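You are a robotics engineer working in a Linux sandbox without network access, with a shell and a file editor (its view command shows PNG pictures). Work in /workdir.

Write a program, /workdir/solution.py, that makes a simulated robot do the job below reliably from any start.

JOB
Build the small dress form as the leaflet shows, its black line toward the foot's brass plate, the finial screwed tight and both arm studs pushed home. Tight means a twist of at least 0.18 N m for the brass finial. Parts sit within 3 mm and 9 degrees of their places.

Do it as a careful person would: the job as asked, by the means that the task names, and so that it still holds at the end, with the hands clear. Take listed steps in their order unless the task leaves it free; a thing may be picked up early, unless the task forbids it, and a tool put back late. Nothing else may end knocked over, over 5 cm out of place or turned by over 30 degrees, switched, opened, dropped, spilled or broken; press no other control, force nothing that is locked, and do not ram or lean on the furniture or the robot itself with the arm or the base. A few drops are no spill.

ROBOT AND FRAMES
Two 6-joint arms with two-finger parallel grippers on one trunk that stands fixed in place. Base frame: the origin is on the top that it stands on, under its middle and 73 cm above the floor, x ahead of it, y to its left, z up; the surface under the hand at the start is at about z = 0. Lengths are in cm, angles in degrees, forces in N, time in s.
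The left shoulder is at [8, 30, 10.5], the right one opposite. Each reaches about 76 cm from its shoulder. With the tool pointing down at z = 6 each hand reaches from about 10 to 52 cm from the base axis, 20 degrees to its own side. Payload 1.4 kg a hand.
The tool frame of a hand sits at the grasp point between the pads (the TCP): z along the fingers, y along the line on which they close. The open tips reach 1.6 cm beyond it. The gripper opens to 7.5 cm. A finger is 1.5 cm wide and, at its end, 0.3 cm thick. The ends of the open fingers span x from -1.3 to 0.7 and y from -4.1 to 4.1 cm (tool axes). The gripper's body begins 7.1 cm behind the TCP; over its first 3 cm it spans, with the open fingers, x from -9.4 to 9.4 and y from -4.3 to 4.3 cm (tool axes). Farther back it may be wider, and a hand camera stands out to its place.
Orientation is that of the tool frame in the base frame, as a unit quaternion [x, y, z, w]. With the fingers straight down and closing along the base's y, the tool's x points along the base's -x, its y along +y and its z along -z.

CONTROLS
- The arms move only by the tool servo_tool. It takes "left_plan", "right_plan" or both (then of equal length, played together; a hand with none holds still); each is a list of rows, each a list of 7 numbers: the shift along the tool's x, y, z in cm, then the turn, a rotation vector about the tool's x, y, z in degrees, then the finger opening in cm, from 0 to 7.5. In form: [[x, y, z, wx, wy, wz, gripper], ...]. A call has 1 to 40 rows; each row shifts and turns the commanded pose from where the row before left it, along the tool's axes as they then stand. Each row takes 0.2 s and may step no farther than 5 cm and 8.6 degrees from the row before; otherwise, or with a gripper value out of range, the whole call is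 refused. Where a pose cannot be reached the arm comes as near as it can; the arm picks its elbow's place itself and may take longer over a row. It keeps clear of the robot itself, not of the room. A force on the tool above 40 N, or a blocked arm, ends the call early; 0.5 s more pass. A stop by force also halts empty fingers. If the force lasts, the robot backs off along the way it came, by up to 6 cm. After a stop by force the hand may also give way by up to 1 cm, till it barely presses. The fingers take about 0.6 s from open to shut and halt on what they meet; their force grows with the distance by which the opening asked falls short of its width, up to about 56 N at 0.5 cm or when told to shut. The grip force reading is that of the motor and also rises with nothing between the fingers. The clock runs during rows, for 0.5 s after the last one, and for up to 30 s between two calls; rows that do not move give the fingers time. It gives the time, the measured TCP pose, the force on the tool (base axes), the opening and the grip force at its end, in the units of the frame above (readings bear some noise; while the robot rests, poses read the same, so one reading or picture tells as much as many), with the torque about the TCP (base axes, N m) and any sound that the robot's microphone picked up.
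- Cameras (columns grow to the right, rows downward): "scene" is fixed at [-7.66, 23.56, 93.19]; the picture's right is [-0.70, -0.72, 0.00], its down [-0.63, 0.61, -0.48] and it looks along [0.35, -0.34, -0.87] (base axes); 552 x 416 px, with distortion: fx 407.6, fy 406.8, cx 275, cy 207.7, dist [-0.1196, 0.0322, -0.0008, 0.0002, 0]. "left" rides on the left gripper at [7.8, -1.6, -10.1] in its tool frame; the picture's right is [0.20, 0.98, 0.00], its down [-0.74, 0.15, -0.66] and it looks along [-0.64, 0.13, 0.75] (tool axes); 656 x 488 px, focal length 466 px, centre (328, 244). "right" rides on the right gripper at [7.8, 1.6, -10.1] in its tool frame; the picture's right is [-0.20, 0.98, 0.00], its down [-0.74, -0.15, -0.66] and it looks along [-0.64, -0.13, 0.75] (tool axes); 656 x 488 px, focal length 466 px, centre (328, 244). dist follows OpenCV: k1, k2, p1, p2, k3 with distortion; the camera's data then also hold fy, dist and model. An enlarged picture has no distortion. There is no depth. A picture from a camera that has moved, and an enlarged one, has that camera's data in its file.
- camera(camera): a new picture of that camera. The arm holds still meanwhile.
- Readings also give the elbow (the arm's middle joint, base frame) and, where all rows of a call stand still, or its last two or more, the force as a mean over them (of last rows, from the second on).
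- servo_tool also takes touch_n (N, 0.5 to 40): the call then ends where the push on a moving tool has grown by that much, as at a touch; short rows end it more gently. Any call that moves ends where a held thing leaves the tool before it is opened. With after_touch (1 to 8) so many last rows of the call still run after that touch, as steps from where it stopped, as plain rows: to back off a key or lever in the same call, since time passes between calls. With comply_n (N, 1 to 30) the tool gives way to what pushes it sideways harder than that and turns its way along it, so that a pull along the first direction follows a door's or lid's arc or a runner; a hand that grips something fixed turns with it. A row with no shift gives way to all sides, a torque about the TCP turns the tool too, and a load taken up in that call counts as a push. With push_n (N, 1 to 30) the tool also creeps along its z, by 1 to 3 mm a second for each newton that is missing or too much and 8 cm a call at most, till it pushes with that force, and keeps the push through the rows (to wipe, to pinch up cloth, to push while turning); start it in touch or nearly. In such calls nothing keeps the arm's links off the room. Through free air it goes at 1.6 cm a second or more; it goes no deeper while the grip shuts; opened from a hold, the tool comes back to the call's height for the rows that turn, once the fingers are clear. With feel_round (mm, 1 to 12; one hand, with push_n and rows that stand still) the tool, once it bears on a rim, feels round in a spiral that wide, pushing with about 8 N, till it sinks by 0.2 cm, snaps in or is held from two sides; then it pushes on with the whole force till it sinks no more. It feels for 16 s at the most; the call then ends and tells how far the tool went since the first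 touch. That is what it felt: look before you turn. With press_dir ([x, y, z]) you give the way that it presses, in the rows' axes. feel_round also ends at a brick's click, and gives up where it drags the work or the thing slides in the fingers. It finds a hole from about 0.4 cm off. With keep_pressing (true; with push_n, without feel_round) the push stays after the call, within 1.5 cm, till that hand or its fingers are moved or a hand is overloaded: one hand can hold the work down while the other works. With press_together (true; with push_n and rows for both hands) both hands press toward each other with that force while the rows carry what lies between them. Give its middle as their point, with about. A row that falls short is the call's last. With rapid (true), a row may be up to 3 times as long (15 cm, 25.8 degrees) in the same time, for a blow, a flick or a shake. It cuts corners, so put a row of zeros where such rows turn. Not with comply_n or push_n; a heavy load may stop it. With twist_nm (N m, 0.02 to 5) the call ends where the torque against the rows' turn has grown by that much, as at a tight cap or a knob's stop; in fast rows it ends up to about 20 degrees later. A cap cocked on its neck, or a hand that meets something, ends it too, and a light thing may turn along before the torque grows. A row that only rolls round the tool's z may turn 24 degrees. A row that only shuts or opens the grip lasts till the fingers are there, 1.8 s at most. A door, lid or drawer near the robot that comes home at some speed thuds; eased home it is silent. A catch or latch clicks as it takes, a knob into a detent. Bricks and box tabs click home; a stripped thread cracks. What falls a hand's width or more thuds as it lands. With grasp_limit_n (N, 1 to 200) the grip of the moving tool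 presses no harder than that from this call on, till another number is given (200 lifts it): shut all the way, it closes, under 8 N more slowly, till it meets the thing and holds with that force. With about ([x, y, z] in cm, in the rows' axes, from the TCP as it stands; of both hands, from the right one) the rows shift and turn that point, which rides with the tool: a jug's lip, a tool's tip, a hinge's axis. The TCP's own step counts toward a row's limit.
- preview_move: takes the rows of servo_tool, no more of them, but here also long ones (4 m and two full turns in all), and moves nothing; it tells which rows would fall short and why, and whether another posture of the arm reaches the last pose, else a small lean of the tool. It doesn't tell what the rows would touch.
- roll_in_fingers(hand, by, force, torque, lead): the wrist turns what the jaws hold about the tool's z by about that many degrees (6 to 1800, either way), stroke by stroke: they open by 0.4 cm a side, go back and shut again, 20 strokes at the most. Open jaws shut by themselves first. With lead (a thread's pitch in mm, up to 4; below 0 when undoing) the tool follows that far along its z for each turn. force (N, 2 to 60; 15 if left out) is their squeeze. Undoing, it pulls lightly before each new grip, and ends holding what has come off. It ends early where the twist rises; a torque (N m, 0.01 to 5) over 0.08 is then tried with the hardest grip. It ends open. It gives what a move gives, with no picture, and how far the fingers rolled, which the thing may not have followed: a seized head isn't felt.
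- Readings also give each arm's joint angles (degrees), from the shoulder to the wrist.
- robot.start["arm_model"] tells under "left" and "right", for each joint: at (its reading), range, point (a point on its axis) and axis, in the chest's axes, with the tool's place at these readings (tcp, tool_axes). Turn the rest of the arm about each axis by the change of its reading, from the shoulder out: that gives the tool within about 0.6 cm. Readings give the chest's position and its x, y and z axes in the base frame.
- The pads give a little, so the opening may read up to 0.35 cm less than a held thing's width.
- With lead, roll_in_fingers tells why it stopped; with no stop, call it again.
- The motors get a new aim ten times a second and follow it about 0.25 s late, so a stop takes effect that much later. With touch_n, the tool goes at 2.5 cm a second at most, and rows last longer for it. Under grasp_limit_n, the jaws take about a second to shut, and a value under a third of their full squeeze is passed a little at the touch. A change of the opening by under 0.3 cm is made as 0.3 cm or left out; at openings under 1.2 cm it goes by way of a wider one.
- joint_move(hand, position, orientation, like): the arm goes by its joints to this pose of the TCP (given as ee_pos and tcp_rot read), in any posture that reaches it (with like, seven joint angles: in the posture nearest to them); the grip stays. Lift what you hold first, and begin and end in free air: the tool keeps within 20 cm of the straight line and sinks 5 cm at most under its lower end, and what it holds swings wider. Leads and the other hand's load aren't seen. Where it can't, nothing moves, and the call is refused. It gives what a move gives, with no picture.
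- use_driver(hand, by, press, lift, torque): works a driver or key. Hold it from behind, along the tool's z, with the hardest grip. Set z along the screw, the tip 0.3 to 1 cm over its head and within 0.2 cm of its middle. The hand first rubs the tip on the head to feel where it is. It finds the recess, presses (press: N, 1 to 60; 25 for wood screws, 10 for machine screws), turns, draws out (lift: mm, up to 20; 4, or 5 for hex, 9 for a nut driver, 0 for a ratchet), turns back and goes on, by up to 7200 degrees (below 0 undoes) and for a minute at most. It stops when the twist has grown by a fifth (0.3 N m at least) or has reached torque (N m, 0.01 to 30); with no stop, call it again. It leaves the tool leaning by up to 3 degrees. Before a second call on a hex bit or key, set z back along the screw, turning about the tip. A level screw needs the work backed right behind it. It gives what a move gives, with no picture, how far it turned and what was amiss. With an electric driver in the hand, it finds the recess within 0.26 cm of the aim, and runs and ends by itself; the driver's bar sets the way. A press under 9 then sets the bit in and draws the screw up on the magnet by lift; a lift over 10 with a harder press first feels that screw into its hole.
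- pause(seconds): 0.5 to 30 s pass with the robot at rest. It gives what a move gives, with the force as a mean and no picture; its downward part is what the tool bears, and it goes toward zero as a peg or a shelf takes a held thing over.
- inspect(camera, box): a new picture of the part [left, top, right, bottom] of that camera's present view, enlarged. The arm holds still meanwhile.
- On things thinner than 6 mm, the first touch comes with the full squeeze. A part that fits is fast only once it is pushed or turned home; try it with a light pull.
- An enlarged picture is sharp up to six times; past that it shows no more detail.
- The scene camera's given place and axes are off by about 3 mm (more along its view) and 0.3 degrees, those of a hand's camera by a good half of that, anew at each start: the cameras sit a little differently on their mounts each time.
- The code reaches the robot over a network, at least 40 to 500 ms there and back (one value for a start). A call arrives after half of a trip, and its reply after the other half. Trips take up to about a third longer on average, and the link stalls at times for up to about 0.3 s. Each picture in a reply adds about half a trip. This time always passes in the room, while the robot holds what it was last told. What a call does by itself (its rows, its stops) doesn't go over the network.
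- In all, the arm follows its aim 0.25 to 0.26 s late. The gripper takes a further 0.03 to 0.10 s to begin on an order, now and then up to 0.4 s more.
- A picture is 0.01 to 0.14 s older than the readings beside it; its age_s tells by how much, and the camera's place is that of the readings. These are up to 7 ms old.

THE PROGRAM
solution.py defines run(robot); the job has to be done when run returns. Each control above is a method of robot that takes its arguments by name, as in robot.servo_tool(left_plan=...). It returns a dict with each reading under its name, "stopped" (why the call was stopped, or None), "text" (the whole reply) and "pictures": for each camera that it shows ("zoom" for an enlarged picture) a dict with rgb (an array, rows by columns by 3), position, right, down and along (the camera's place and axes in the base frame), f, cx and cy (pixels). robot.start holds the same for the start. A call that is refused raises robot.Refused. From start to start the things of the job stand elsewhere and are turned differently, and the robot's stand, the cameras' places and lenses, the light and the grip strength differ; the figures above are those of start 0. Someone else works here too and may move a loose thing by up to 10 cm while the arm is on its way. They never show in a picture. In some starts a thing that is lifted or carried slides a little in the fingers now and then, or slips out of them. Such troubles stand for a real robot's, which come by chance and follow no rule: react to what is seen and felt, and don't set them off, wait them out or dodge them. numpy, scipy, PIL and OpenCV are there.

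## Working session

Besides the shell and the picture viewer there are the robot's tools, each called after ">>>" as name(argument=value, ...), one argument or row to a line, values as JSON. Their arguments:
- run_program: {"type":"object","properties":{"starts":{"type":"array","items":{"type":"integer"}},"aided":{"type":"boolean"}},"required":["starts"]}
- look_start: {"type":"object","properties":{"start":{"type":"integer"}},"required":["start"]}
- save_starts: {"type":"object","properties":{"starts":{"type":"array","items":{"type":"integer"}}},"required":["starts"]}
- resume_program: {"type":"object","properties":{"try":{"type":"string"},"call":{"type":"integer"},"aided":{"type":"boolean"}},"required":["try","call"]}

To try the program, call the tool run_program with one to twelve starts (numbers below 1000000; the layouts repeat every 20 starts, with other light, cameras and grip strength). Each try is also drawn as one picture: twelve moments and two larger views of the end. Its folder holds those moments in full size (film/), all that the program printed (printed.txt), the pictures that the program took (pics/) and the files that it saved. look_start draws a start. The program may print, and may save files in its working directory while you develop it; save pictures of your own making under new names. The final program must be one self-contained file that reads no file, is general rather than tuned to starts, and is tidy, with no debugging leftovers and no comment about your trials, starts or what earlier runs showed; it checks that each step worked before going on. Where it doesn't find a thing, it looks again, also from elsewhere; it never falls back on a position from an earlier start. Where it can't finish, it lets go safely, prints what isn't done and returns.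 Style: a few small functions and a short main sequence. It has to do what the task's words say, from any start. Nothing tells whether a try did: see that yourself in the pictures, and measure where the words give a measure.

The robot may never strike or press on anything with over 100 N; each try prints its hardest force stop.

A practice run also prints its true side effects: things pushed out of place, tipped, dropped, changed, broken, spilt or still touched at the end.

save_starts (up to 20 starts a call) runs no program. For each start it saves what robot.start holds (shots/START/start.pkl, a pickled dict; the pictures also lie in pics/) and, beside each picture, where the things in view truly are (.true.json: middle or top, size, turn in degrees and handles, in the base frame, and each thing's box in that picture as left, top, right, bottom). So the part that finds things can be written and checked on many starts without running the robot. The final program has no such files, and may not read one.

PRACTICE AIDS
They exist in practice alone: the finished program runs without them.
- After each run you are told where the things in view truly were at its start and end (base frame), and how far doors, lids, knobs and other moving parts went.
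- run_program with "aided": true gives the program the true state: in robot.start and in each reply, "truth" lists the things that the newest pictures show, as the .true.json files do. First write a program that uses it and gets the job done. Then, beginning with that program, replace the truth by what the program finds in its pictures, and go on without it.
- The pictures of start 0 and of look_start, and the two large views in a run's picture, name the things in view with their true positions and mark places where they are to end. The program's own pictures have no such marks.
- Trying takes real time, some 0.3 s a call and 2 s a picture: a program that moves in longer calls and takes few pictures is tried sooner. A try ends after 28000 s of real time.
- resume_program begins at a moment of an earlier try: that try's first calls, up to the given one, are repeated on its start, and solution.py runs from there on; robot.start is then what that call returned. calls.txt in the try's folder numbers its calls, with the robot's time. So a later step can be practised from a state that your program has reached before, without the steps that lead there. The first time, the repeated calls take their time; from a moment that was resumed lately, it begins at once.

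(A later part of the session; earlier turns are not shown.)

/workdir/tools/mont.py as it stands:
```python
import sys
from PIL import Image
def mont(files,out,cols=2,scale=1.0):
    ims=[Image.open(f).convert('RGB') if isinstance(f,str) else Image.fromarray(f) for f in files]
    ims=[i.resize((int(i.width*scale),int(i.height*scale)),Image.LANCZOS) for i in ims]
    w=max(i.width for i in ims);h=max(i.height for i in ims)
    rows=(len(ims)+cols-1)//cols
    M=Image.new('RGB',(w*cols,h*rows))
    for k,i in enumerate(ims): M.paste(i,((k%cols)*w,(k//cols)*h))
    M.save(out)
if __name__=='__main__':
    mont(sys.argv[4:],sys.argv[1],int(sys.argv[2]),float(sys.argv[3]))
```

```bash
cd /workdir && cat src/hand.py
```

```text
# ---------------------------------------------------------------- taking and setting down

WEIGHTS = {"foot": 11.5, "column": 3.0, "holder": 1.5, "hip": 0.8, "finial": 0.8}
NEAR = (0.8, 0.8, 0.2, 0.6, 0.6, 4)
IN_HAND = (0.5, 0.5, 0.3, 1.5, 1.5, 1.5)
Grip = namedtuple("Grip", "arm grasp opening cost")


class Lost(Trouble):
    """A thing is not where it was believed to be."""

    def __init__(self, name):
        super().__init__(f"the {name} is not where it was")
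        self.name = name


def backed(tool, distance=6.0):
    return tool @ up(-distance)


def nearby(view, place, turns=(0,), depths=(0, -0.8, 0.8)):
    """Guesses round a pose: nearer, farther and turned."""
    ray = (place[:3, 3] - view.eye) / np.linalg.norm(place[:3, 3] - view.eye)
    return [nudge(place, place[:3, 3], np.r_[depth * ray * [1, 1, 0], 0, 0, by]) for depth in depths for by in turns]


def locate(arm, name, spread=NEAR):
    """Measure a thing's place with the hand's camera, together with what it sits on or carries."""
    view, group = arm.look(), company(arm.places, name)
    name = next(iter(group))
    before, rigid = arm.places[name], {name: np.eye(4)} if name == "foot" else group
    turns = (0,) if name in ROUND and pitch_of(before) < 45 else (0, -8, 8, -16, 16, -24, -32)[:7 if name == "foot" else 3]
    found = fit([view], joined(rigid), nearby(view, before, turns), 2, spread, rigid)
    dev_fit(view, name, found, joined(rigid), rigid)  #dev
    dev_log("locate", NF[0], name, found.score, found.seen, found.pose[:3, 3] - before[:3, 3], rotvec(found.pose @ inv(before)), quiet=True)  #dev
    if found.seen > 0.1 or not arm.held:
        if found.score + 0.1 * (name in DIM_EDGED) < 0.45:
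            raise Lost(name)
        put(arm.places, group, pose(found.pose[:3, 3], rot(2, rotvec(found.pose @ inv(before))[2]) @ before[:3, :3]))
    return view


def swing(by):
    """A turn about the line between the pads."""
    return up(1.2) @ pose(rotation=rot(1, by)) @ up(-1.2)


def swing_scores(arm, view, swings, reach=1.0):
    loads = arm.tool @ swing(swings) @ arm.hold
    return np.array([fit([view], MESHES[arm.held], [load], reach, IN_HAND, (arm.held,)).score for load in loads])


def look_at_load(arm, side=None):
    """A view of the load. It can swing between the pads, which shows a little in this view and well in one from the side."""
    if arm.width < 0.5:
        raise Lost(arm.held)
    view, swings = arm.look(), np.arange(-69, 70, 3) if side else np.arange(-30, 31, 6)
    scores, doubts = swing_scores(arm, view, swings), 0.08 * (swings != 0) + np.abs(swings) / 400
    if side:
        scores, doubts = gaussian_filter1d(scores + 2 * swing_scores(arm, side, swings, 1.5), 1.3) / 3, np.abs(swings) / 500
    best = np.argmax(scores - doubts)
    if swings[best]: dev_log("swung", arm.held, swings[best], bool(side), scores[best], scores[swings == 0], quiet=True)  #dev
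    if scores[best] > 0.5:
        arm.hold = swing(swings[best]) @ arm.hold
    return view


def check_hold(arm):
    """Measure how the load sits in the fingers."""
    view = look_at_load(arm)
    tool = arm.tool_at(view.q)
    found = fit([view], MESHES[arm.held], nearby(view, tool @ arm.hold, depths=(0, -0.4, 0.4)), 1, IN_HAND, (arm.held,))
    dev_fit(view, arm.held, found)  #dev
    dev_log("hold", NF[0], arm.held, found.score, found.seen, arm.width, found.pose[:3, 3] - (tool @ arm.hold)[:3, 3], rotvec(found.pose @ inv(tool @ arm.hold)), quiet=True)  #dev
    if found.score > 0.4:
        arm.hold = inv(tool) @ found.pose


def look_down_at(arm, name, tool):
    """Locate a thing from higher up than a flat grip would see it."""
    heading, point = np.degrees(np.arctan2(tool[1, 2], tool[0, 2])), arm.places[name][:3, 3] + [0, 0, 2]
    tools = np.array([backed(tool_pose(point, heading + by, tilt), distance)
                      for tilt in (40, 30, 20) for distance in (8, 11, 14) for by in (0, 15, -15)])
    for tool in tools[arm.fits(tools, room=1.5)][:1]:
        arm.travel(tool)
        locate(arm, name)


def close_on(grip, name):
    arm = grip.arm
    rest(arm.other)
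    arm.jaws(grip.opening)
    if name == "column":
        look_down_at(arm, name, arm.places[name] @ grip.grasp)
    arm.travel(backed(arm.places[name] @ grip.grasp))
    locate(arm, name)
    tool = arm.places[name] @ grip.grasp
    arm.settle(backed(tool, 3), backed(tool, 1.5), 0.35)
    if name in STUDS:
        locate(arm, name)
        tool = arm.places[name] @ grip.grasp
    arm.settle(backed(tool, 1.5), tool, 0.18)
    dev_log("at", (inv(tool) @ arm.tool)[:3, 3], rotvec(inv(tool) @ arm.tool), arm.bias, quiet=True)  #dev
    shut_on(arm, name)
    arm.hold[1, 3] = inv(grip.grasp)[1, 3]


def shut_on(arm, name):
    """Shut gently first, so that a thing that is not caught squarely is not flung away."""
    arm.jaws(0, 6)
    arm.jaws(0)
    dev_log("shut", name, arm.width, quiet=True)  #dev
    arm.load = company(arm.places, name) if name == "holder" else {name: np.eye(4)}
    arm.held, arm.hold, arm.weight = name, inv(arm.tool) @ arm.places[name], WEIGHTS.get(name, 0.3)
    arm.force[2] = -arm.weight
    for member in arm.load:
        del arm.places[member]


def pin_holder(arm, keep_off):
    """Press the holder to the table with shut fingertips, if that can be done clear of the other hand's poses."""
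    x, y, heading, tilt = RANDOM.uniform((-4, -5, 0, -25), (4, 5, 360, 48), (4000, 4)).T
    tools = arm.places["holder"] @ backed(tool_pose(np.c_[x, y, np.full(len(x), 0.8)], heading, tilt), 1.6)
    costs = strain(arm, up(np.array([1, 5])) @ tools[:, None], 0, ()) + np.abs(tilt) / 50
    good = np.flatnonzero(costs < np.inf)
    for tool in keep_off:
        apart = arm.apart(arm.joints(tools[good])[0], arm.other.joints(tool)[0], 0)
        costs[good] += np.where(apart > 2, 6 / apart.clip(1, 8), np.inf)
    dev_log("pin", costs.min(), (costs < np.inf).sum(), quiet=True)  #dev
    if costs.min() < np.inf:
        tool = tools[costs.argmin()]
        arm.jaws(0)
        arm.travel(up(5) @ tool)
        arm.go((up(1) @ tool, 0, 4))
        arm.trim()
        arm.go((tool, 0, 3), (tool, (0, 0, -8), 6))
        return arm


def unpin(arm):
    if arm.force[2] < 0:
        arm.go((arm.aim, 0, 5), (up(5) @ arm.aim, 0, 5))
        rest(arm)


def pull(arm, name, attempt):
    """Rock a part outward while the other hand watches the holder, or after two attempts pins it.

    If the holder comes along, it is pushed back. Returns how far the part has come out."""
    def seat():
        with suppress(Lost):
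            locate(eye, "holder", IN_HAND)
        return arm.places["holder"] @ RACKED[name]

    part, axis = arm.tool @ arm.hold, arm.places["holder"][:3, :3] @ RACKED[name][:3, 2].round()
    pivot = part[:3, 3] + axis
    level = nudge(arm.aim, pivot, np.r_[0, 0, 0, np.degrees(np.cross(part[:3, 2], axis))])
    way = [level, pose(4 * axis) @ level, pose(4 * axis + [0, 0, 6]) @ level]
    watch = "holder", pivot, lambda sights: 4 * np.abs(sights @ axis), way
    eye = attempt > 1 and pin_holder(arm.other, way[:2]) or vantage([arm.other], *watch) or arm
    rocks = (2, 3, 4.5)[attempt % 3] * np.array([(1, 0), (0, 1), (-1, 0), (0, -1), (0, 0)]) @ part[:3, :2].T
    first = seat()
    for stage in range(4):
        arm.go(*[(nudge(level, pivot, np.r_[0.25 * (5 * stage + k) * axis, rock]), (0, 0, -1), 3)
                 for k, rock in enumerate(rocks, 1)])
        moved = (seat() - first)[:3, 3] @ axis
        drawn = (arm.tool @ arm.hold - part)[:3, 3] @ axis - moved
        dev_log("drawn", name, eye.hand, drawn, "moved", moved, quiet=True)  #dev
        if drawn > 2.8:
            break
        if moved > 0.8 and drawn < 1.4:
            arm.go((pose(drawn * axis) @ level, 0, 8))
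            break
    unpin(arm.other)
    put(arm.places, company(arm.places, "holder"), settled("holder", arm.places["holder"]))
    return drawn


def draw_out(grip, name):
    """Ease a part out of the light holder. A grip too far in pinches the holder as well; one too far out slips off."""
    arm, racked = grip.arm, company(grip.arm.places, name)[name]
    out, drawn, empty = 0.3, 0.0, 0
    for attempt in range(9):
        if not arm.held:
            close_on(grip._replace(grasp=up(out) @ grip.grasp), name)
        if arm.width > 0.5:
            out, drawn = out + 0.15, drawn + pull(arm, name, attempt - empty)
        else:
            out, drawn, empty = out - 0.2, 0.0, empty + 1
        if empty == 3:
            raise Lost(name)
        if drawn > 2.4:
            return
        if drawn < 0.8:
            let_go(arm, grip.opening, arm.places["holder"] @ racked)
            arm.go((backed(arm.aim), 0, 5))
            drawn = 0.0
    raise Trouble(f"the {name} does not come out of the holder")


def take(grip, name):
    arm = grip.arm
    if name in RACKED and "holder" in company(arm.places, name):
        draw_out(grip, name)
    else:
        close_on(grip, name)
    if arm.width < 0.5:
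        let_go(arm, grip.opening, arm.tool @ arm.hold)
        raise Lost(name)
    arm.go((up(1) @ arm.aim, 0, 4), (up(3.5 if name == "column" else 6) @ arm.aim, 0, 5))
    check_hold(arm)


def let_go(arm, opening, place):
    arm.go((arm.aim, (0, 0, -arm.weight), 2))
    arm.jaws(opening)
    put(arm.places, arm.load, place)
    arm.force[2] += arm.weight
    arm.held, arm.weight = None, 0.0


def unrolled(name, grasp):
    """The grasp for setting down: a stud's is turned about its axis until the fingers open level."""
    roll = np.degrees(np.arctan(grasp[0, 1] / grasp[1, 1])) if name in STUDS and abs(grasp[2, 1]) < 0.7 else 0
    return pose(rotation=rot(2, roll)) @ grasp


def set_down(grip, place):
    arm, name = grip.arm, grip.arm.held
    arm.hold = inv(unrolled(name, inv(arm.hold)))
    tool = place @ inv(arm.hold)
    rest(arm.other)
    arm.travel(up(6) @ tool)
    arm.go((up(1.5) @ tool, 0, 4))
    arm.trim()
    arm.go((tool, 0, 4), (up(-0.1) @ tool, (0, 0, -arm.weight - 1), 3))
    let_go(arm, arm.width + 0.7, settled(name, arm.tool @ arm.hold))
    arm.jaws(grip.opening)
    arm.go((backed(tool), 0, 5))
    locate(arm, name)


def outlook(arm, name, points, awkward, keep_off=(), cut_off=(), count=12000):
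    """The cost and posture of the best place for a hand's camera to see one or more points on a thing.

    awkward rates the directions of sight; keep_off holds tool poses that the other arm is going to take,
    cut_off postures to which there is no way."""
    azimuth, dip, roll, distance = RANDOM.uniform((0, 10, 0, 20), (360, 68, 360, 52), (count, 4)).T
    points, sights = np.atleast_2d(points), rot(2, azimuth) @ rot(1, 90 + dip)
    cameras = pose(points.mean(0) - sights[:, :, 2] * distance[:, None], sights @ rot(2, roll) @ rot(0, -14))
    tools = cameras @ inv(arm.mount)
    q, reach = arm.joints(tools)
    cost = awkward(sights[:, :, 2]) + np.abs(dip - 32) / 20 + distance / 12 + np.abs(q - arm.posture).max(1) / 200
    for posture in cut_off:
        cost[np.abs(q - posture)[:, :3].max(1) < 25] = np.inf
    good = np.flatnonzero((reach > 8) & (cost < 10) & in_frame(arm, tools, points).all(1))
    good = good[arm.room(q[good], 7.5, alone=True) > 3]
    for tool in keep_off:
        good = good[arm.apart(q[good], arm.other.joints(tool)[0], 7.5) > 7]
    for k in good[np.argsort(cost[good])]:
        if not behind_things(arm.places, cameras[k, :3, 3], points, company(arm.places, name)).any():
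            return cost[k], q[k]
    return np.inf, None


def vantage(arms, *wish):
    """Take the hand with the best outlook there; returns its arm, or None if neither has one."""
    cut_off = []
    for count in (25000, 100000, 100000, 100000):
        options = [(*outlook(arm, *wish, cut_off=cut_off, count=count), arm) for arm in arms]
        cost, q, arm = min(options, key=lambda option: option[0])
        dev_log("NO vantage" if q is None else "vantage", arm.hand, wish[0], cost, q, quiet=True)  #dev
        if q is None:
            continue
        if arm.other in arms:
            rest(arm.other)
        with suppress(OutOfReach):
            arm.travel(arm.tool_at(q))
            arm.jaws(7.5)
            return arm
        cut_off.append(q)


def watching(worker, mouth, tools):
    """The wish to see a mouth on the form across the line of sight of the hand that works there in these poses."""
    point = apply(mouth, [0, 0, 1])[0]
    along = unit(point - (tools[0] @ worker.mount)[:3, 3])
    return "foot", point, lambda sights: 3 * np.abs(sights @ along) + 6 * (sights @ mouth[:3, 2]).clip(0), tools


def find_line(cell, name):
    """Look at a slice's long side until it is clear where its black line is; returns whether it is."""
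    for _ in range(4):
        place = cell.places[name]
        arm = vantage(cell.arms, name, place[:3, 3] + [0, 0, 1], lambda sights: 14 * (1 - np.abs(sights @ place[:3, 1]))**2)
        if not arm:
            break
        view = locate(arm, name)
        place = cell.places[name]
        turned = place @ pose([0, 2 * BLOCKS[name][0][1], 0], rot(2, 180))
        front_shows = apply(inv(place), view.eye)[0, 1] < 0
        vote = line_vote(view, name, place) if front_shows else -line_vote(view, name, turned)
        dev_log("line", name, front_shows, vote, OPT[-1:] and OPT[-1][0][0], quiet=vote > 0)  #dev
        if vote > 0:
            return True
        if vote < 0:
            cell.places[name] = turned
    return False


def triangulate(views, places, point, least=0.36, through=(), reach=1.6):
    """How some things have moved together, from several views, each trusted across its line of sight to a point."""
    mesh, guess = joined({name: pose(-point) @ place for name, place in places.items()}), pose(point)
    stiffness, pull = np.diag(1 / np.square(IN_HAND)), np.zeros(6)
    for whole in views:
        view = copy(whole)
        view.blocked = lambda eye, points, skip: whole.blocked(eye, points, skip) | (cdist(points, [point])[:, 0] > 8)
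        found = fit([view], mesh, nearby(view, guess, depths=(0, -0.7, 0.7)), reach, IN_HAND, (*places, *through))
        step = np.r_[found.pose[:3, 3] - point, rotvec(found.pose)]
        dev_fit(view, next(iter(places)), found, mesh, (*places, *through))  #dev
        dev_log("  tri", NF[0], next(iter(places)), found.score, found.seen, step, quiet=True)  #dev
        if found.score > least:
            along = np.outer(*[unit(point - view.eye)] * 2)
            trust = block_diag((np.eye(3) - along) / 0.05**2 + along / 0.5**2, (np.eye(3) - along) / 2**2 + along / 0.6**2)
            stiffness, pull = stiffness + trust, pull + trust @ step
    if not pull.any():
        raise Lost(next(iter(places)))
    return nudge(np.eye(4), point, np.linalg.solve(stiffness, pull))


def stack(places):
    """The column with what is on it, or the bare foot."""
    return {name: places[name] for name in list(company(places, "foot"))[1:] or ["foot"]}


def tie(view, places):
    """Correct a view's camera by where it shows things whose places are trusted."""
    point = next(iter(places.values()))[:3, 3]
    for reach, least in ((3, 0.3), (0.8, 0.42)):
        moved = triangulate([view], places, point, least, reach=reach)
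        view.camera = pose(point - apply(moved, point)[0]) @ view.camera


def both_views(arm, side_on=False):
    """Views through both hands' cameras, tied together by the load, whose hold is measured anew."""
    other = arm.other.look()
    own = look_at_load(arm, other if side_on else None)
    load = arm.tool @ arm.hold
    load = triangulate([own], {arm.held: load}, load[:3, 3]) @ load
    arm.hold = inv(arm.tool) @ load
    with suppress(Lost):
        tie(other, {arm.held: load})
        return own, other
    return own,


def line_up(arm, mouth, *earlier):
    """Where a mouth on the form really is."""
    return triangulate(both_views(arm) + earlier, stack(arm.places), mouth[:3, 3], 0.32) @ mouth
```

```bash
cd /workdir && cat src/main.py; ls runs/055_start191 | head -80
```

```text
# ---------------------------------------------------------------- the building site

@contextmanager
def supposing(cell, foot, without=()):
    """For planning: the form stands finished on this foot, and only the given loose parts are gone from the table."""
    real = dict(cell.places)
    cell.places.update({"foot": foot, **{name: foot @ up(SEATS[name]) for name in ("column", *without)}})
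    try:
        yield
    finally:
        cell.places.clear()
        cell.places.update(real)


def site_costs(cell, foot):
    """How awkward the steps of the job would be, one after the other, with the foot at this place."""
    racked = cell.places["column"] @ symmetries("column")
    with supposing(cell, foot, LOOSE):
        holes = stud_holes(cell).values()
        yield sum(best_presser(arm, hole).cost for arm, hole in zip(cell.arms, holes))
        for name in ("shoulder", "hem plate", "stem", "finial"):
            yield min((grip.cost for grip in build_grips(cell, name, foot, False)), default=np.inf)
        yield min((grip_cost(grip, "column", racked).min() for grip in build_grips(cell, "column", foot, False)),
                  default=np.inf)
        yield sum(min(grip.cost for grip in starting_grips(cell, hole)) for hole in holes)
        yield sum(taking_cost(cell, name) - 1 for name in STUDS)
        yield 40 / max(len(orbit_of(arm, cell.places["finial"])) + 0.1 for arm in cell.arms)
        yield 3 * min(grip.cost for grip in build_grips(cell, "shoulder", foot))
    ends = apply(foot, [(0, 0, 1), (0, 0, 27)])
    hidden = near_sight_lines(cell.scene.eye, ends, MAST[:, :3], MAST[:, 3] + 2).any(0) | ~cell.scene.frames(ends, 20)
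    yield 3 * hidden.any()


def in_the_way(cell, name, site, spots):
    """For each spot of a loose part, infinite if it is on the site or could not be taken beside the form."""
    near = np.linalg.norm((spots - site)[:, :2, 3], axis=1) - BLOCKS[name][0][2] - 6.8
    with supposing(cell, site, [other for other in LOOSE if SEATS[other] < SEATS[name]]):
        costs = taking_costs(cell, name, spots)
    return np.where((near > 1.2) & (costs < 4), 0, np.inf)


def choose_site(cell):
    """The place for the foot at which both arms get at the form best, with few parts to be cleared away."""
    foot, options = cell.places["foot"], []
    moving = np.array([taking_cost(cell, name) for name in LOOSE]).clip(max=8)
    grid = np.mgrid[18:43:2, -14:15:2, 60:121:6].reshape(3, -1).T
    for x, y, heading in grid[np.abs((grid - (26, 0, 90)) / (1, 1, 4)).sum(1).argsort()]:
        site = upright((x, y, 0), heading + 180 * (abs(wrap(heading - heading_of(foot))) > 90))
        if free_space(cell.places, site[:3, 3], ("foot", *LOOSE)) > 8.2:
            crowd = np.array([free_space({name: cell.places[name]}, site[:3, 3]) for name in LOOSE])
            total = 0.5 * moving[crowd < 9].sum() + 0.2 * (crowd < 12).sum()
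            for cost in site_costs(cell, site):
                total += cost
                if total > min((option[0] for option in options), default=1e3):
                    break
            else:
                options.append((total, site))
    if not options:
        raise OutOfReach("there is no place where the arms can build the form")
    dev_log("site", options[-1][0], options[-1][1][:2, 3], heading_of(options[-1][1]), quiet=True)  #dev
    return options[-1][1]


def astray(place, most_shift, most_angle, spots):
    shift, angle = gap(place, spots)
    return np.where((shift < most_shift) & (angle < most_angle), 0, np.inf)


def place_foot(cell):
    site = choose_site(cell)
    for name in LOOSE:
        place = cell.places[name]
        if in_the_way(cell, name, site, place[None])[0] and (gap(site, place)[0] < 20 or taking_cost(cell, name) < np.inf):
            bring(cell, name, lambda spots: in_the_way(cell, name, site, spots) + (16 - gap(site, spots)[0]).clip(0) / 6)
    bring(cell, "foot", partial(astray, site, 1.2, 4), [site])


def return_holder(cell):
    targets = cell.holder_place @ upright(RANDOM.uniform(-1.2, 1.2, (30, 3)), RANDOM.uniform(-7, 7, 30))
    bring(cell, "holder", partial(astray, cell.holder_place, 3.2, 18), targets)


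# ---------------------------------------------------------------- the finished form

MOST_LEAN = 1.8


def lean_in(view, places, doubt):
    """How far a view shows the finial beside the foot's axis, if it shows both; doubt is that of its camera's pose."""
    view, foot, top = copy(view), places["foot"], places["neck plate"]
    base = fit([view], MESHES["foot"], nearby(view, foot), 2.5, (1, 1, doubt, 0.5 + doubt, 0.5 + doubt, 3), ("foot", "column"))
    view.camera = (foot @ inv(base.pose) if doubt > 0.1 else pose((foot - base.pose)[:3, 3])) @ view.camera
    mesh = joined({name: inv(top) @ at for name, at in crown(places).items()})
    found = fit([view], mesh, [top], 2.5, (1, 1, doubt, 0.5, 0.5, 3), (*crown(places), "column"))
    lean = (found.pose - top)[:3, 3] * [1, 1, 0]
    dev_fit(view, "neck plate", found, mesh, (*crown(places), "column"))  #dev
    dev_log("lean", NF[0], base.score, base.seen, found.score, found.seen, lean, rotvec(inv(foot) @ base.pose), quiet=True)  #dev
    if min(base.score, found.score) > 0.3 and min(base.seen, found.seen) > 0.35 and np.linalg.norm(lean) < MOST_LEAN + doubt:
        return lean


def lean_from_above(cell):
    points = apply(cell.places["foot"], [(0, 0, 27), (5, 0, 1), (-5, 0, 1), (0, 5, 1), (0, -5, 1)])
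    if unit(cell.scene.eye - points[0])[2] > 0.35:
        for arm in cell.arms:
            stand_aside(arm, cell.scene.eye, points)
        return lean_in(cell.overview(points[:3]), cell.places, 0.02)


def lean_from_sides(cell):
    """The lean by views of the hands' cameras from different sides, each trusted across its line of sight."""
    ends, ways, leans = apply(cell.places["foot"], [(0, 0, 28), (0, 0, -3)]), np.zeros((0, 3)), []
    for _ in range(5):
        arm = vantage(cell.arms, "foot", ends, lambda sights: 5 * np.square(np.cross(sights, [0, 0, 1]) @ ways.T).sum(1))
        view = arm and arm.look()
        lean = lean_in(view, cell.places, 1.0) if arm else None
        if lean is not None:
            ways = np.vstack([ways, unit(np.cross(ends[0] - view.eye, [0, 0, 1]))])
            leans.append(lean @ ways[-1])
            dev_log("across", ways[-1], leans[-1], quiet=True)  #dev
        if np.linalg.matrix_rank(ways.T @ ways, 0.45) == 2:
            break
    return np.linalg.pinv(ways, 0.3) @ leans if leans else None


def straighten(cell):
    """The column has play in the foot and can stay leaning; stand it upright by the finial."""
    for attempt in range(5):
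        lean, finial = lean_from_above(cell), cell.places["finial"]
        lean = lean_from_sides(cell) if lean is None else lean
        if lean is None:
            return print("Cannot see whether the form stands quite upright.")
        if np.linalg.norm(lean) < 0.32 + 0.05 * attempt:
            return
        arm, grasps = go_to_finial(cell)
        axis, grasp = sweep_back(arm, finial, grasps), grasps[len(grasps) // 2]
        arm.go(*[(axis @ grasp, 0, 1) for grasp in grasps[:len(grasps) // 2]])
        arm.settle(up(0.5) @ axis @ grasp, axis @ grasp, 0.2)
        arm.jaws(0, 15)
        goal = pose(-lean) @ arm.tool
        for _ in range(2):
            arm.go((goal, 0, 6))
            arm.trim()
        arm.jaws(3.2)
        arm.jaws(5.5)
        arm.go((backed(arm.aim, 4), 0, 4))
    raise Trouble("the form does not stay upright")


# ---------------------------------------------------------------- the whole job

def keep_track(cell):
    """Notice the loose things at whose places the scene camera shows bare table."""
    view = View(cell.robot.camera(camera="scene")["pictures"]["scene"], cell.blocked)
    for name in ("holder", *LOOSE):
        if name in cell.places and cell.places[name][2, 3] < 0.6:
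            _, y, a, b, _, _, top = BLOCKS[name][0]
            inside, around = (apply(cell.places[name], ring(z, share * a, share * b, 2) + [0, y, 0])
                              for z, share in ((top, 0.7), (0, 2.2)))
            inside, around = inside[view.shows(inside, (name,))], around[view.shows(around)]
            if min(len(inside), len(around)) > 12:
                tints = [np.median(tint(sample(view.rgb, view.project(points))), 0) for points in (inside, around)]
                if np.linalg.norm((tints[0] - tints[1]) / TINT_SPREAD) < 0.5:
                    dev_log("gone", name, tints[0] - tints[1])  #dev
                    find_again(cell, name)


def put_aside(cell, arm):
    """Set the load down at the easiest free spot, the right way up if that can be done; the column is laid flat."""
    name, grip = arm.held, Grip(arm, inv(arm.hold), opening_for(arm.held), 0)
    for pitch in (90,) if name == "column" else (*PITCHES[name], 35, 125):
        spots = free_spots(cell, name, pitch, 1000)
        costs = putting_cost(grip, name, spots) + gap(arm.tool, spots)[0] / 50
        if costs.min(initial=np.inf) < np.inf:
            if pitch:
                cell.fallen.add(name)
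            return set_down(grip, spots[costs.argmin()])
    raise OutOfReach(f"no place to put the {name} down")


def come_clear(arm):
    """After a mishap, draw the hand back from whatever it stands at; a threaded load goes up off the column."""
    arm.anchor()
    if arm.held in SEATS:
        x, y, z = (inv(arm.places["foot"]) @ arm.tool @ arm.hold)[:3, 3]
        top = 4 if np.hypot(x, y) > 3 or arm.held == "column" else 27.5
        arm.go((up(max(top + 1 - z, 0)) @ arm.aim, 0, int(2 * (top - z))))
    elif arm.room(arm.q[None])[0] < 1:
        if not arm.held and arm.width > 0.5:
            arm.jaws(arm.width + 1.5)
        ways = np.array([backed(arm.aim, 4), up(4) @ arm.aim, up(2) @ backed(arm.aim, 3)])
        q, reach = arm.joints(ways)
        with suppress(OutOfReach):
            arm.go((ways[np.argmax(arm.room(q) + reach.clip(max=0))], 0, 6))


def note_drop(cell, arm):
    """Take note of a load that has left the fingers; returns it in a list if it has to be looked for."""
    name, load, foot = arm.held, arm.tool @ arm.hold, cell.places.get("foot")
    arm.held, arm.weight = None, 0.0
    if name in SEATS and name != "finial":
        x, y, z = (inv(foot) @ load)[:3, 3]
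        if np.hypot(x, y) < 1.5 and z < (2.8 if name == "column" else 24.8):
            cell.places[name] = foot @ up(SEATS[name])
            return []
    put(cell.places, arm.load, settled(name, load))
    cell.fallen.add(name)
    return [name]


def recover(cell, trouble):
    """Free the hands and find what has been lost, so that the step can begin anew."""
    lost = [trouble.name] if isinstance(trouble, Lost) else []
    for arm in cell.arms:
        if arm.held:
            arm.jaws(0)
        if arm.held and arm.width < 0.5:
            lost = [name for name in lost if name != arm.held] + note_drop(cell, arm)
        come_clear(arm)
    for arm in cell.arms:
        if arm.held and arm.held != "column":
            lost = [name for name in lost if name != arm.held]
            check_hold(arm)
            put_aside(cell, arm)
    for name in dict.fromkeys(lost):
        if name in cell.places:
            find_again(cell, name)


def persist(cell, step, *names):
    """Carry out a step. After a mishap put things in order and begin it again; for lack of room, with smaller margins."""
    trouble, leeway, patience = None, 0.0, 8
    while patience > 0:
        cell.left.leeway = cell.right.leeway = leeway
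        try:
            if trouble:
                recover(cell, trouble)
            keep_track(cell)
            for name in sorted(cell.fallen):
                stand_up(cell, name)
            return step(cell, *names)
        except Exception as error:
            trouble, leeway = error, min(leeway + 0.25 * isinstance(error, OutOfReach), 1)
            patience -= 3 if isinstance(error, Missing) else 1
            dev_trouble(cell, trouble)  #dev
    raise Trouble(str(trouble))


def withdraw(cell):
    """Put down whatever the hands hold and fold the arms back."""
    with suppress(Trouble):
        for arm in cell.arms:
            come_clear(arm)
            if arm.held:
                put_aside(cell, arm)
    for arm in cell.arms:
        with suppress(Trouble):
            rest(arm)


STEPS = {
    "find the parts": (survey,),
    "place the foot": (place_foot,),
    "set the column": (set_column,),
    **{f"thread the {name}": (thread, name) for name in list(SEATS)[1:-1]},
    "start the finial": (start_finial,),
    "tighten the finial": (tighten_finial,),
    **{f"push {name} home": (fit_stud, name) for name in STUDS},
    "leave the holder at its place": (return_holder,),
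    "stand the form upright": (straighten,),
}


def run(robot):
    cell, todo = Cell(robot), dict(STEPS)
    cell = start(robot); todo = {k: v for k, v in todo.items() if k not in cell.__dict__.setdefault("done", [])}  #dev
    try:
        for title, step in list(todo.items()):
            persist(cell, *step)
            del todo[title]
            cell.done.append(title); checkpoint(cell, "%02d" % len(cell.done))  #dev
        print("The dress form is built.")
    except Trouble as trouble:
        print(f"Stopped: {trouble}. Not done: {', '.join(todo)}.")
    withdraw(cell)
    dev_end(cell)  #dev
calls.txt
f001.jpg
f002.jpg
f003.jpg
f004.jpg
f005.jpg
f006.jpg
f007.jpg
f008.jpg
f009.jpg
f010.jpg
f011.jpg
f012.jpg
f013.jpg
f014.jpg
f015.jpg
f016.jpg
f017.jpg
f018.jpg
f019.jpg
f020.jpg
f021.jpg
f022.jpg
f023.jpg
f024.jpg
film
film.png
log.txt
pics
printed.txt
solution.py
t1left.pkl
t1left.png
t1right.pkl
t1right.png
t1scene.pkl
t1scene.png
t2left.pkl
t2left.png
t2right.pkl
t2right.png
t2scene.pkl
t2scene.png
t3left.pkl
t3left.png
t3right.pkl
t3right.png
t3scene.pkl
t3scene.png
t4left.pkl
t4left.png
t4right.pkl
t4right.png
t4scene.pkl
t4scene.png
t5left.pkl
t5left.png
t5right.pkl
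t5right.png
t5scene.pkl
t5scene.png
t6left.pkl
t6left.png
t6right.pkl
t6right.png
t6scene.pkl
t6scene.png
t7left.pkl
t7left.png
t7right.pkl
t7right.png
t7scene.pkl
t7scene.png
t8left.pkl
t8left.png
t8right.pkl
t8right.png
t8scene.pkl
t8scene.png
```

```bash
cd /workdir && python3 tools/mont.py v/a.png 3 0.9 runs/055_start191/f001.jpg runs/055_start191/f004.jpg runs/055_start191/f005.jpg runs/055_start191/f006.jpg runs/055_start191/f008.jpg runs/055_start191/f011.jpg
```

```text
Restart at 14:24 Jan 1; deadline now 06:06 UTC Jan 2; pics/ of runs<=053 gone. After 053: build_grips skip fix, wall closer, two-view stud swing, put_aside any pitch
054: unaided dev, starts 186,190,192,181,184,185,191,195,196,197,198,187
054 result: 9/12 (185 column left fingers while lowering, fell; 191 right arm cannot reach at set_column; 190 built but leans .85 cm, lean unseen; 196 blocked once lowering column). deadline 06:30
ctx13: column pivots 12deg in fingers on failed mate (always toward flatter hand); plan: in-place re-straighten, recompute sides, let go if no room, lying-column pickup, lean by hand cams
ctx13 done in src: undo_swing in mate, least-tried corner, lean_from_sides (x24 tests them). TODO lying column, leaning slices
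```

View /workdir/v/a.png

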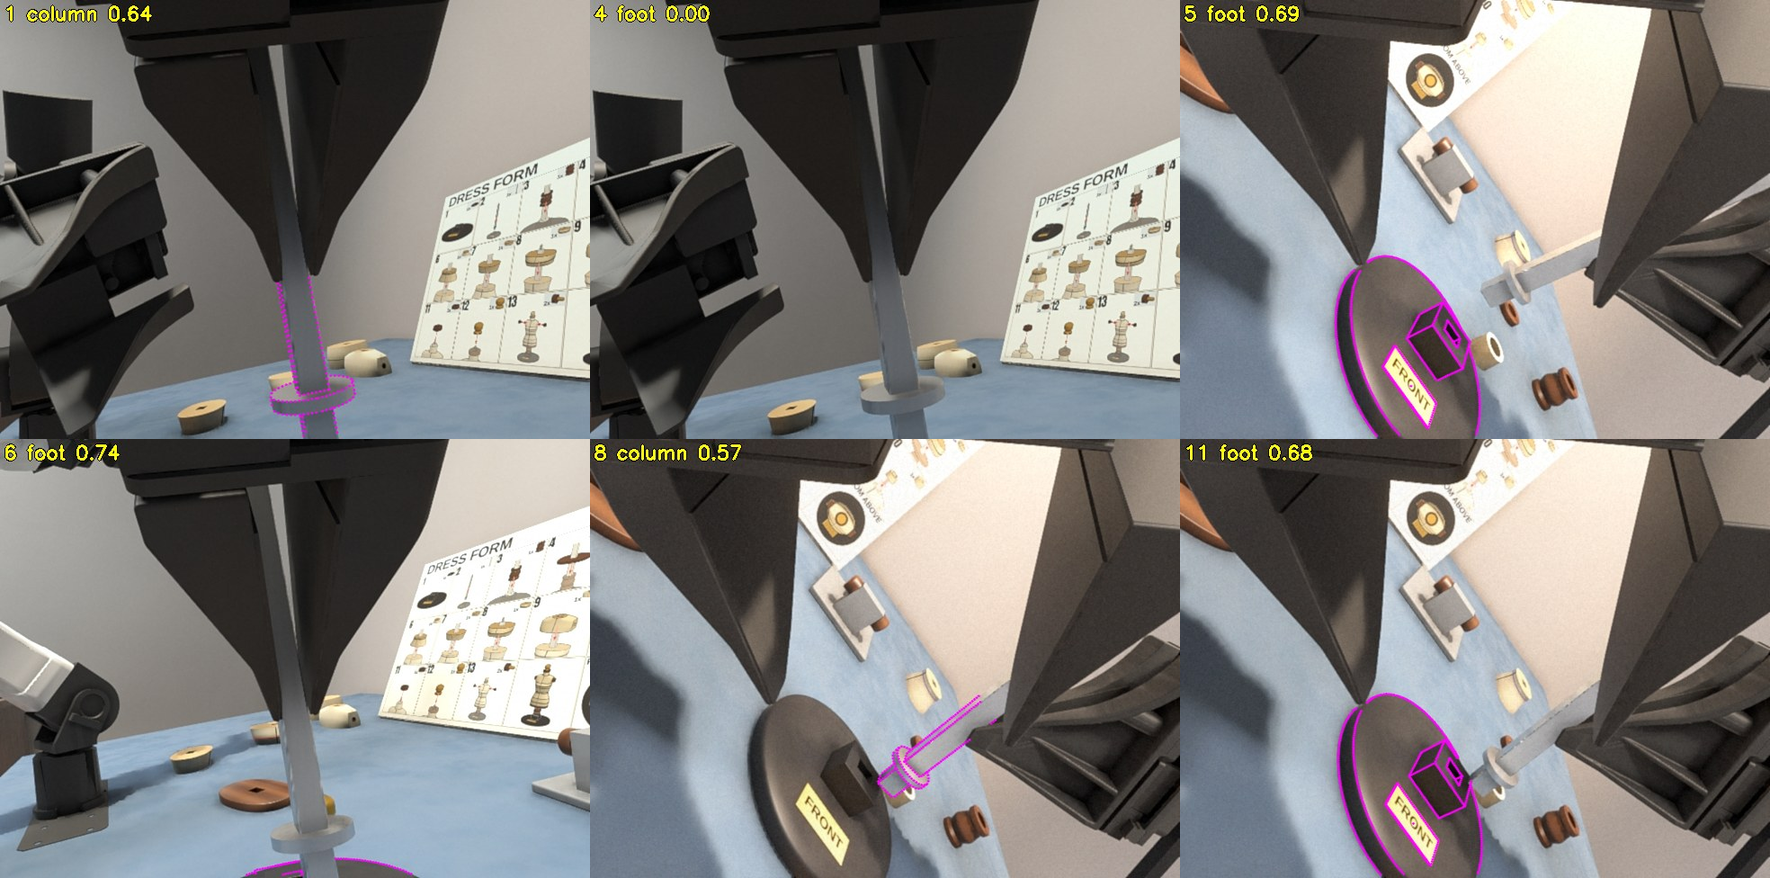

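```bash
cd /workdir && ls runs/055_start191/pics | head -60; sed -n 205,245p runs/055_start191/calls.txt | cut -c1-150
```

```text
236_scene.json
236_scene.png
237_scene.json
237_scene.png
242_right.json
242_right.png
250_left.json
250_left.png
251_right.json
251_right.png
271_left.json
271_left.png
272_right.json
272_right.png
275_left.json
275_left.png
276_right.json
276_right.png
290_left.json
290_left.png
291_right.json
291_right.png
294_left.json
294_left.png
295_right.json
295_right.png
309_left.json
309_left.png
310_right.json
310_right.png
313_left.json
313_left.png
314_right.json
314_right.png
332_scene.json
332_scene.png
333_left.json
333_left.png
334_right.json
334_right.png
341_scene.json
341_scene.png
344_scene.json
344_scene.png
345_left.json
345_left.png
346_right.json
346_right.png
353_scene.json
353_scene.png
354_scene.json
354_scene.png
355_left.json
355_left.png
356_right.json
356_right.png
363_scene.json
363_scene.png
364_scene.json
364_scene.png
205 337.2 s preview_move
206 339.7 s servo_tool
207 339.8 s camera
208 340.1 s camera
209 340.6 s preview_move
210 344.9 s servo_tool
211 345.2 s preview_move
212 349.3 s servo_tool
213 349.5 s camera
214 349.8 s preview_move
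215 351.7 s servo_tool
216 352.5 s preview_move
217 357.6 s servo_tool
218 357.8 s preview_move
219 359.5 s servo_tool
220 359.7 s camera
221 360.1 s camera
222 361.7 s preview_move
223 363.0 s servo_tool
224 363.2 s preview_move
225 365.5 s servo_tool
226 365.7 s preview_move
227 368.0 s servo_tool
228 368.2 s preview_move
229 370.5 s servo_tool
230 370.7 s preview_move
231 373.0 s servo_tool
232 373.3 s preview_move
233 375.4 s servo_tool
234 375.6 s preview_move
235 377.9 s servo_tool
236 378.1 s preview_move
237 380.7 s servo_tool
238 380.9 s preview_move
239 383.4 s servo_tool
240 383.6 s camera
241 383.9 s camera
242 390.2 s preview_move
243 391.9 s servo_tool
244 392.1 s camera
245 392.4 s camera
```

```bash
cd /workdir && python3 - <<'E'
import cv2,numpy as np
ims=[]
for n in ('250','271','275','290','309'):
    a=cv2.imread(f'runs/055_start191/pics/{n}_left.png')[220:420,180:480]
    ims.append(cv2.resize(a,None,fx=2,fy=2,interpolation=cv2.INTER_CUBIC))
a=cv2.imread(f'runs/055_start191/pics/333_left.png')[220:420,180:480]
ims.append(cv2.resize(a,None,fx=2,fy=2,interpolation=cv2.INTER_CUBIC))
cv2.imwrite('v/a.png',np.vstack([np.hstack(ims[:3]),np.hstack(ims[3:])]))
E
```

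```text
(no output)
```

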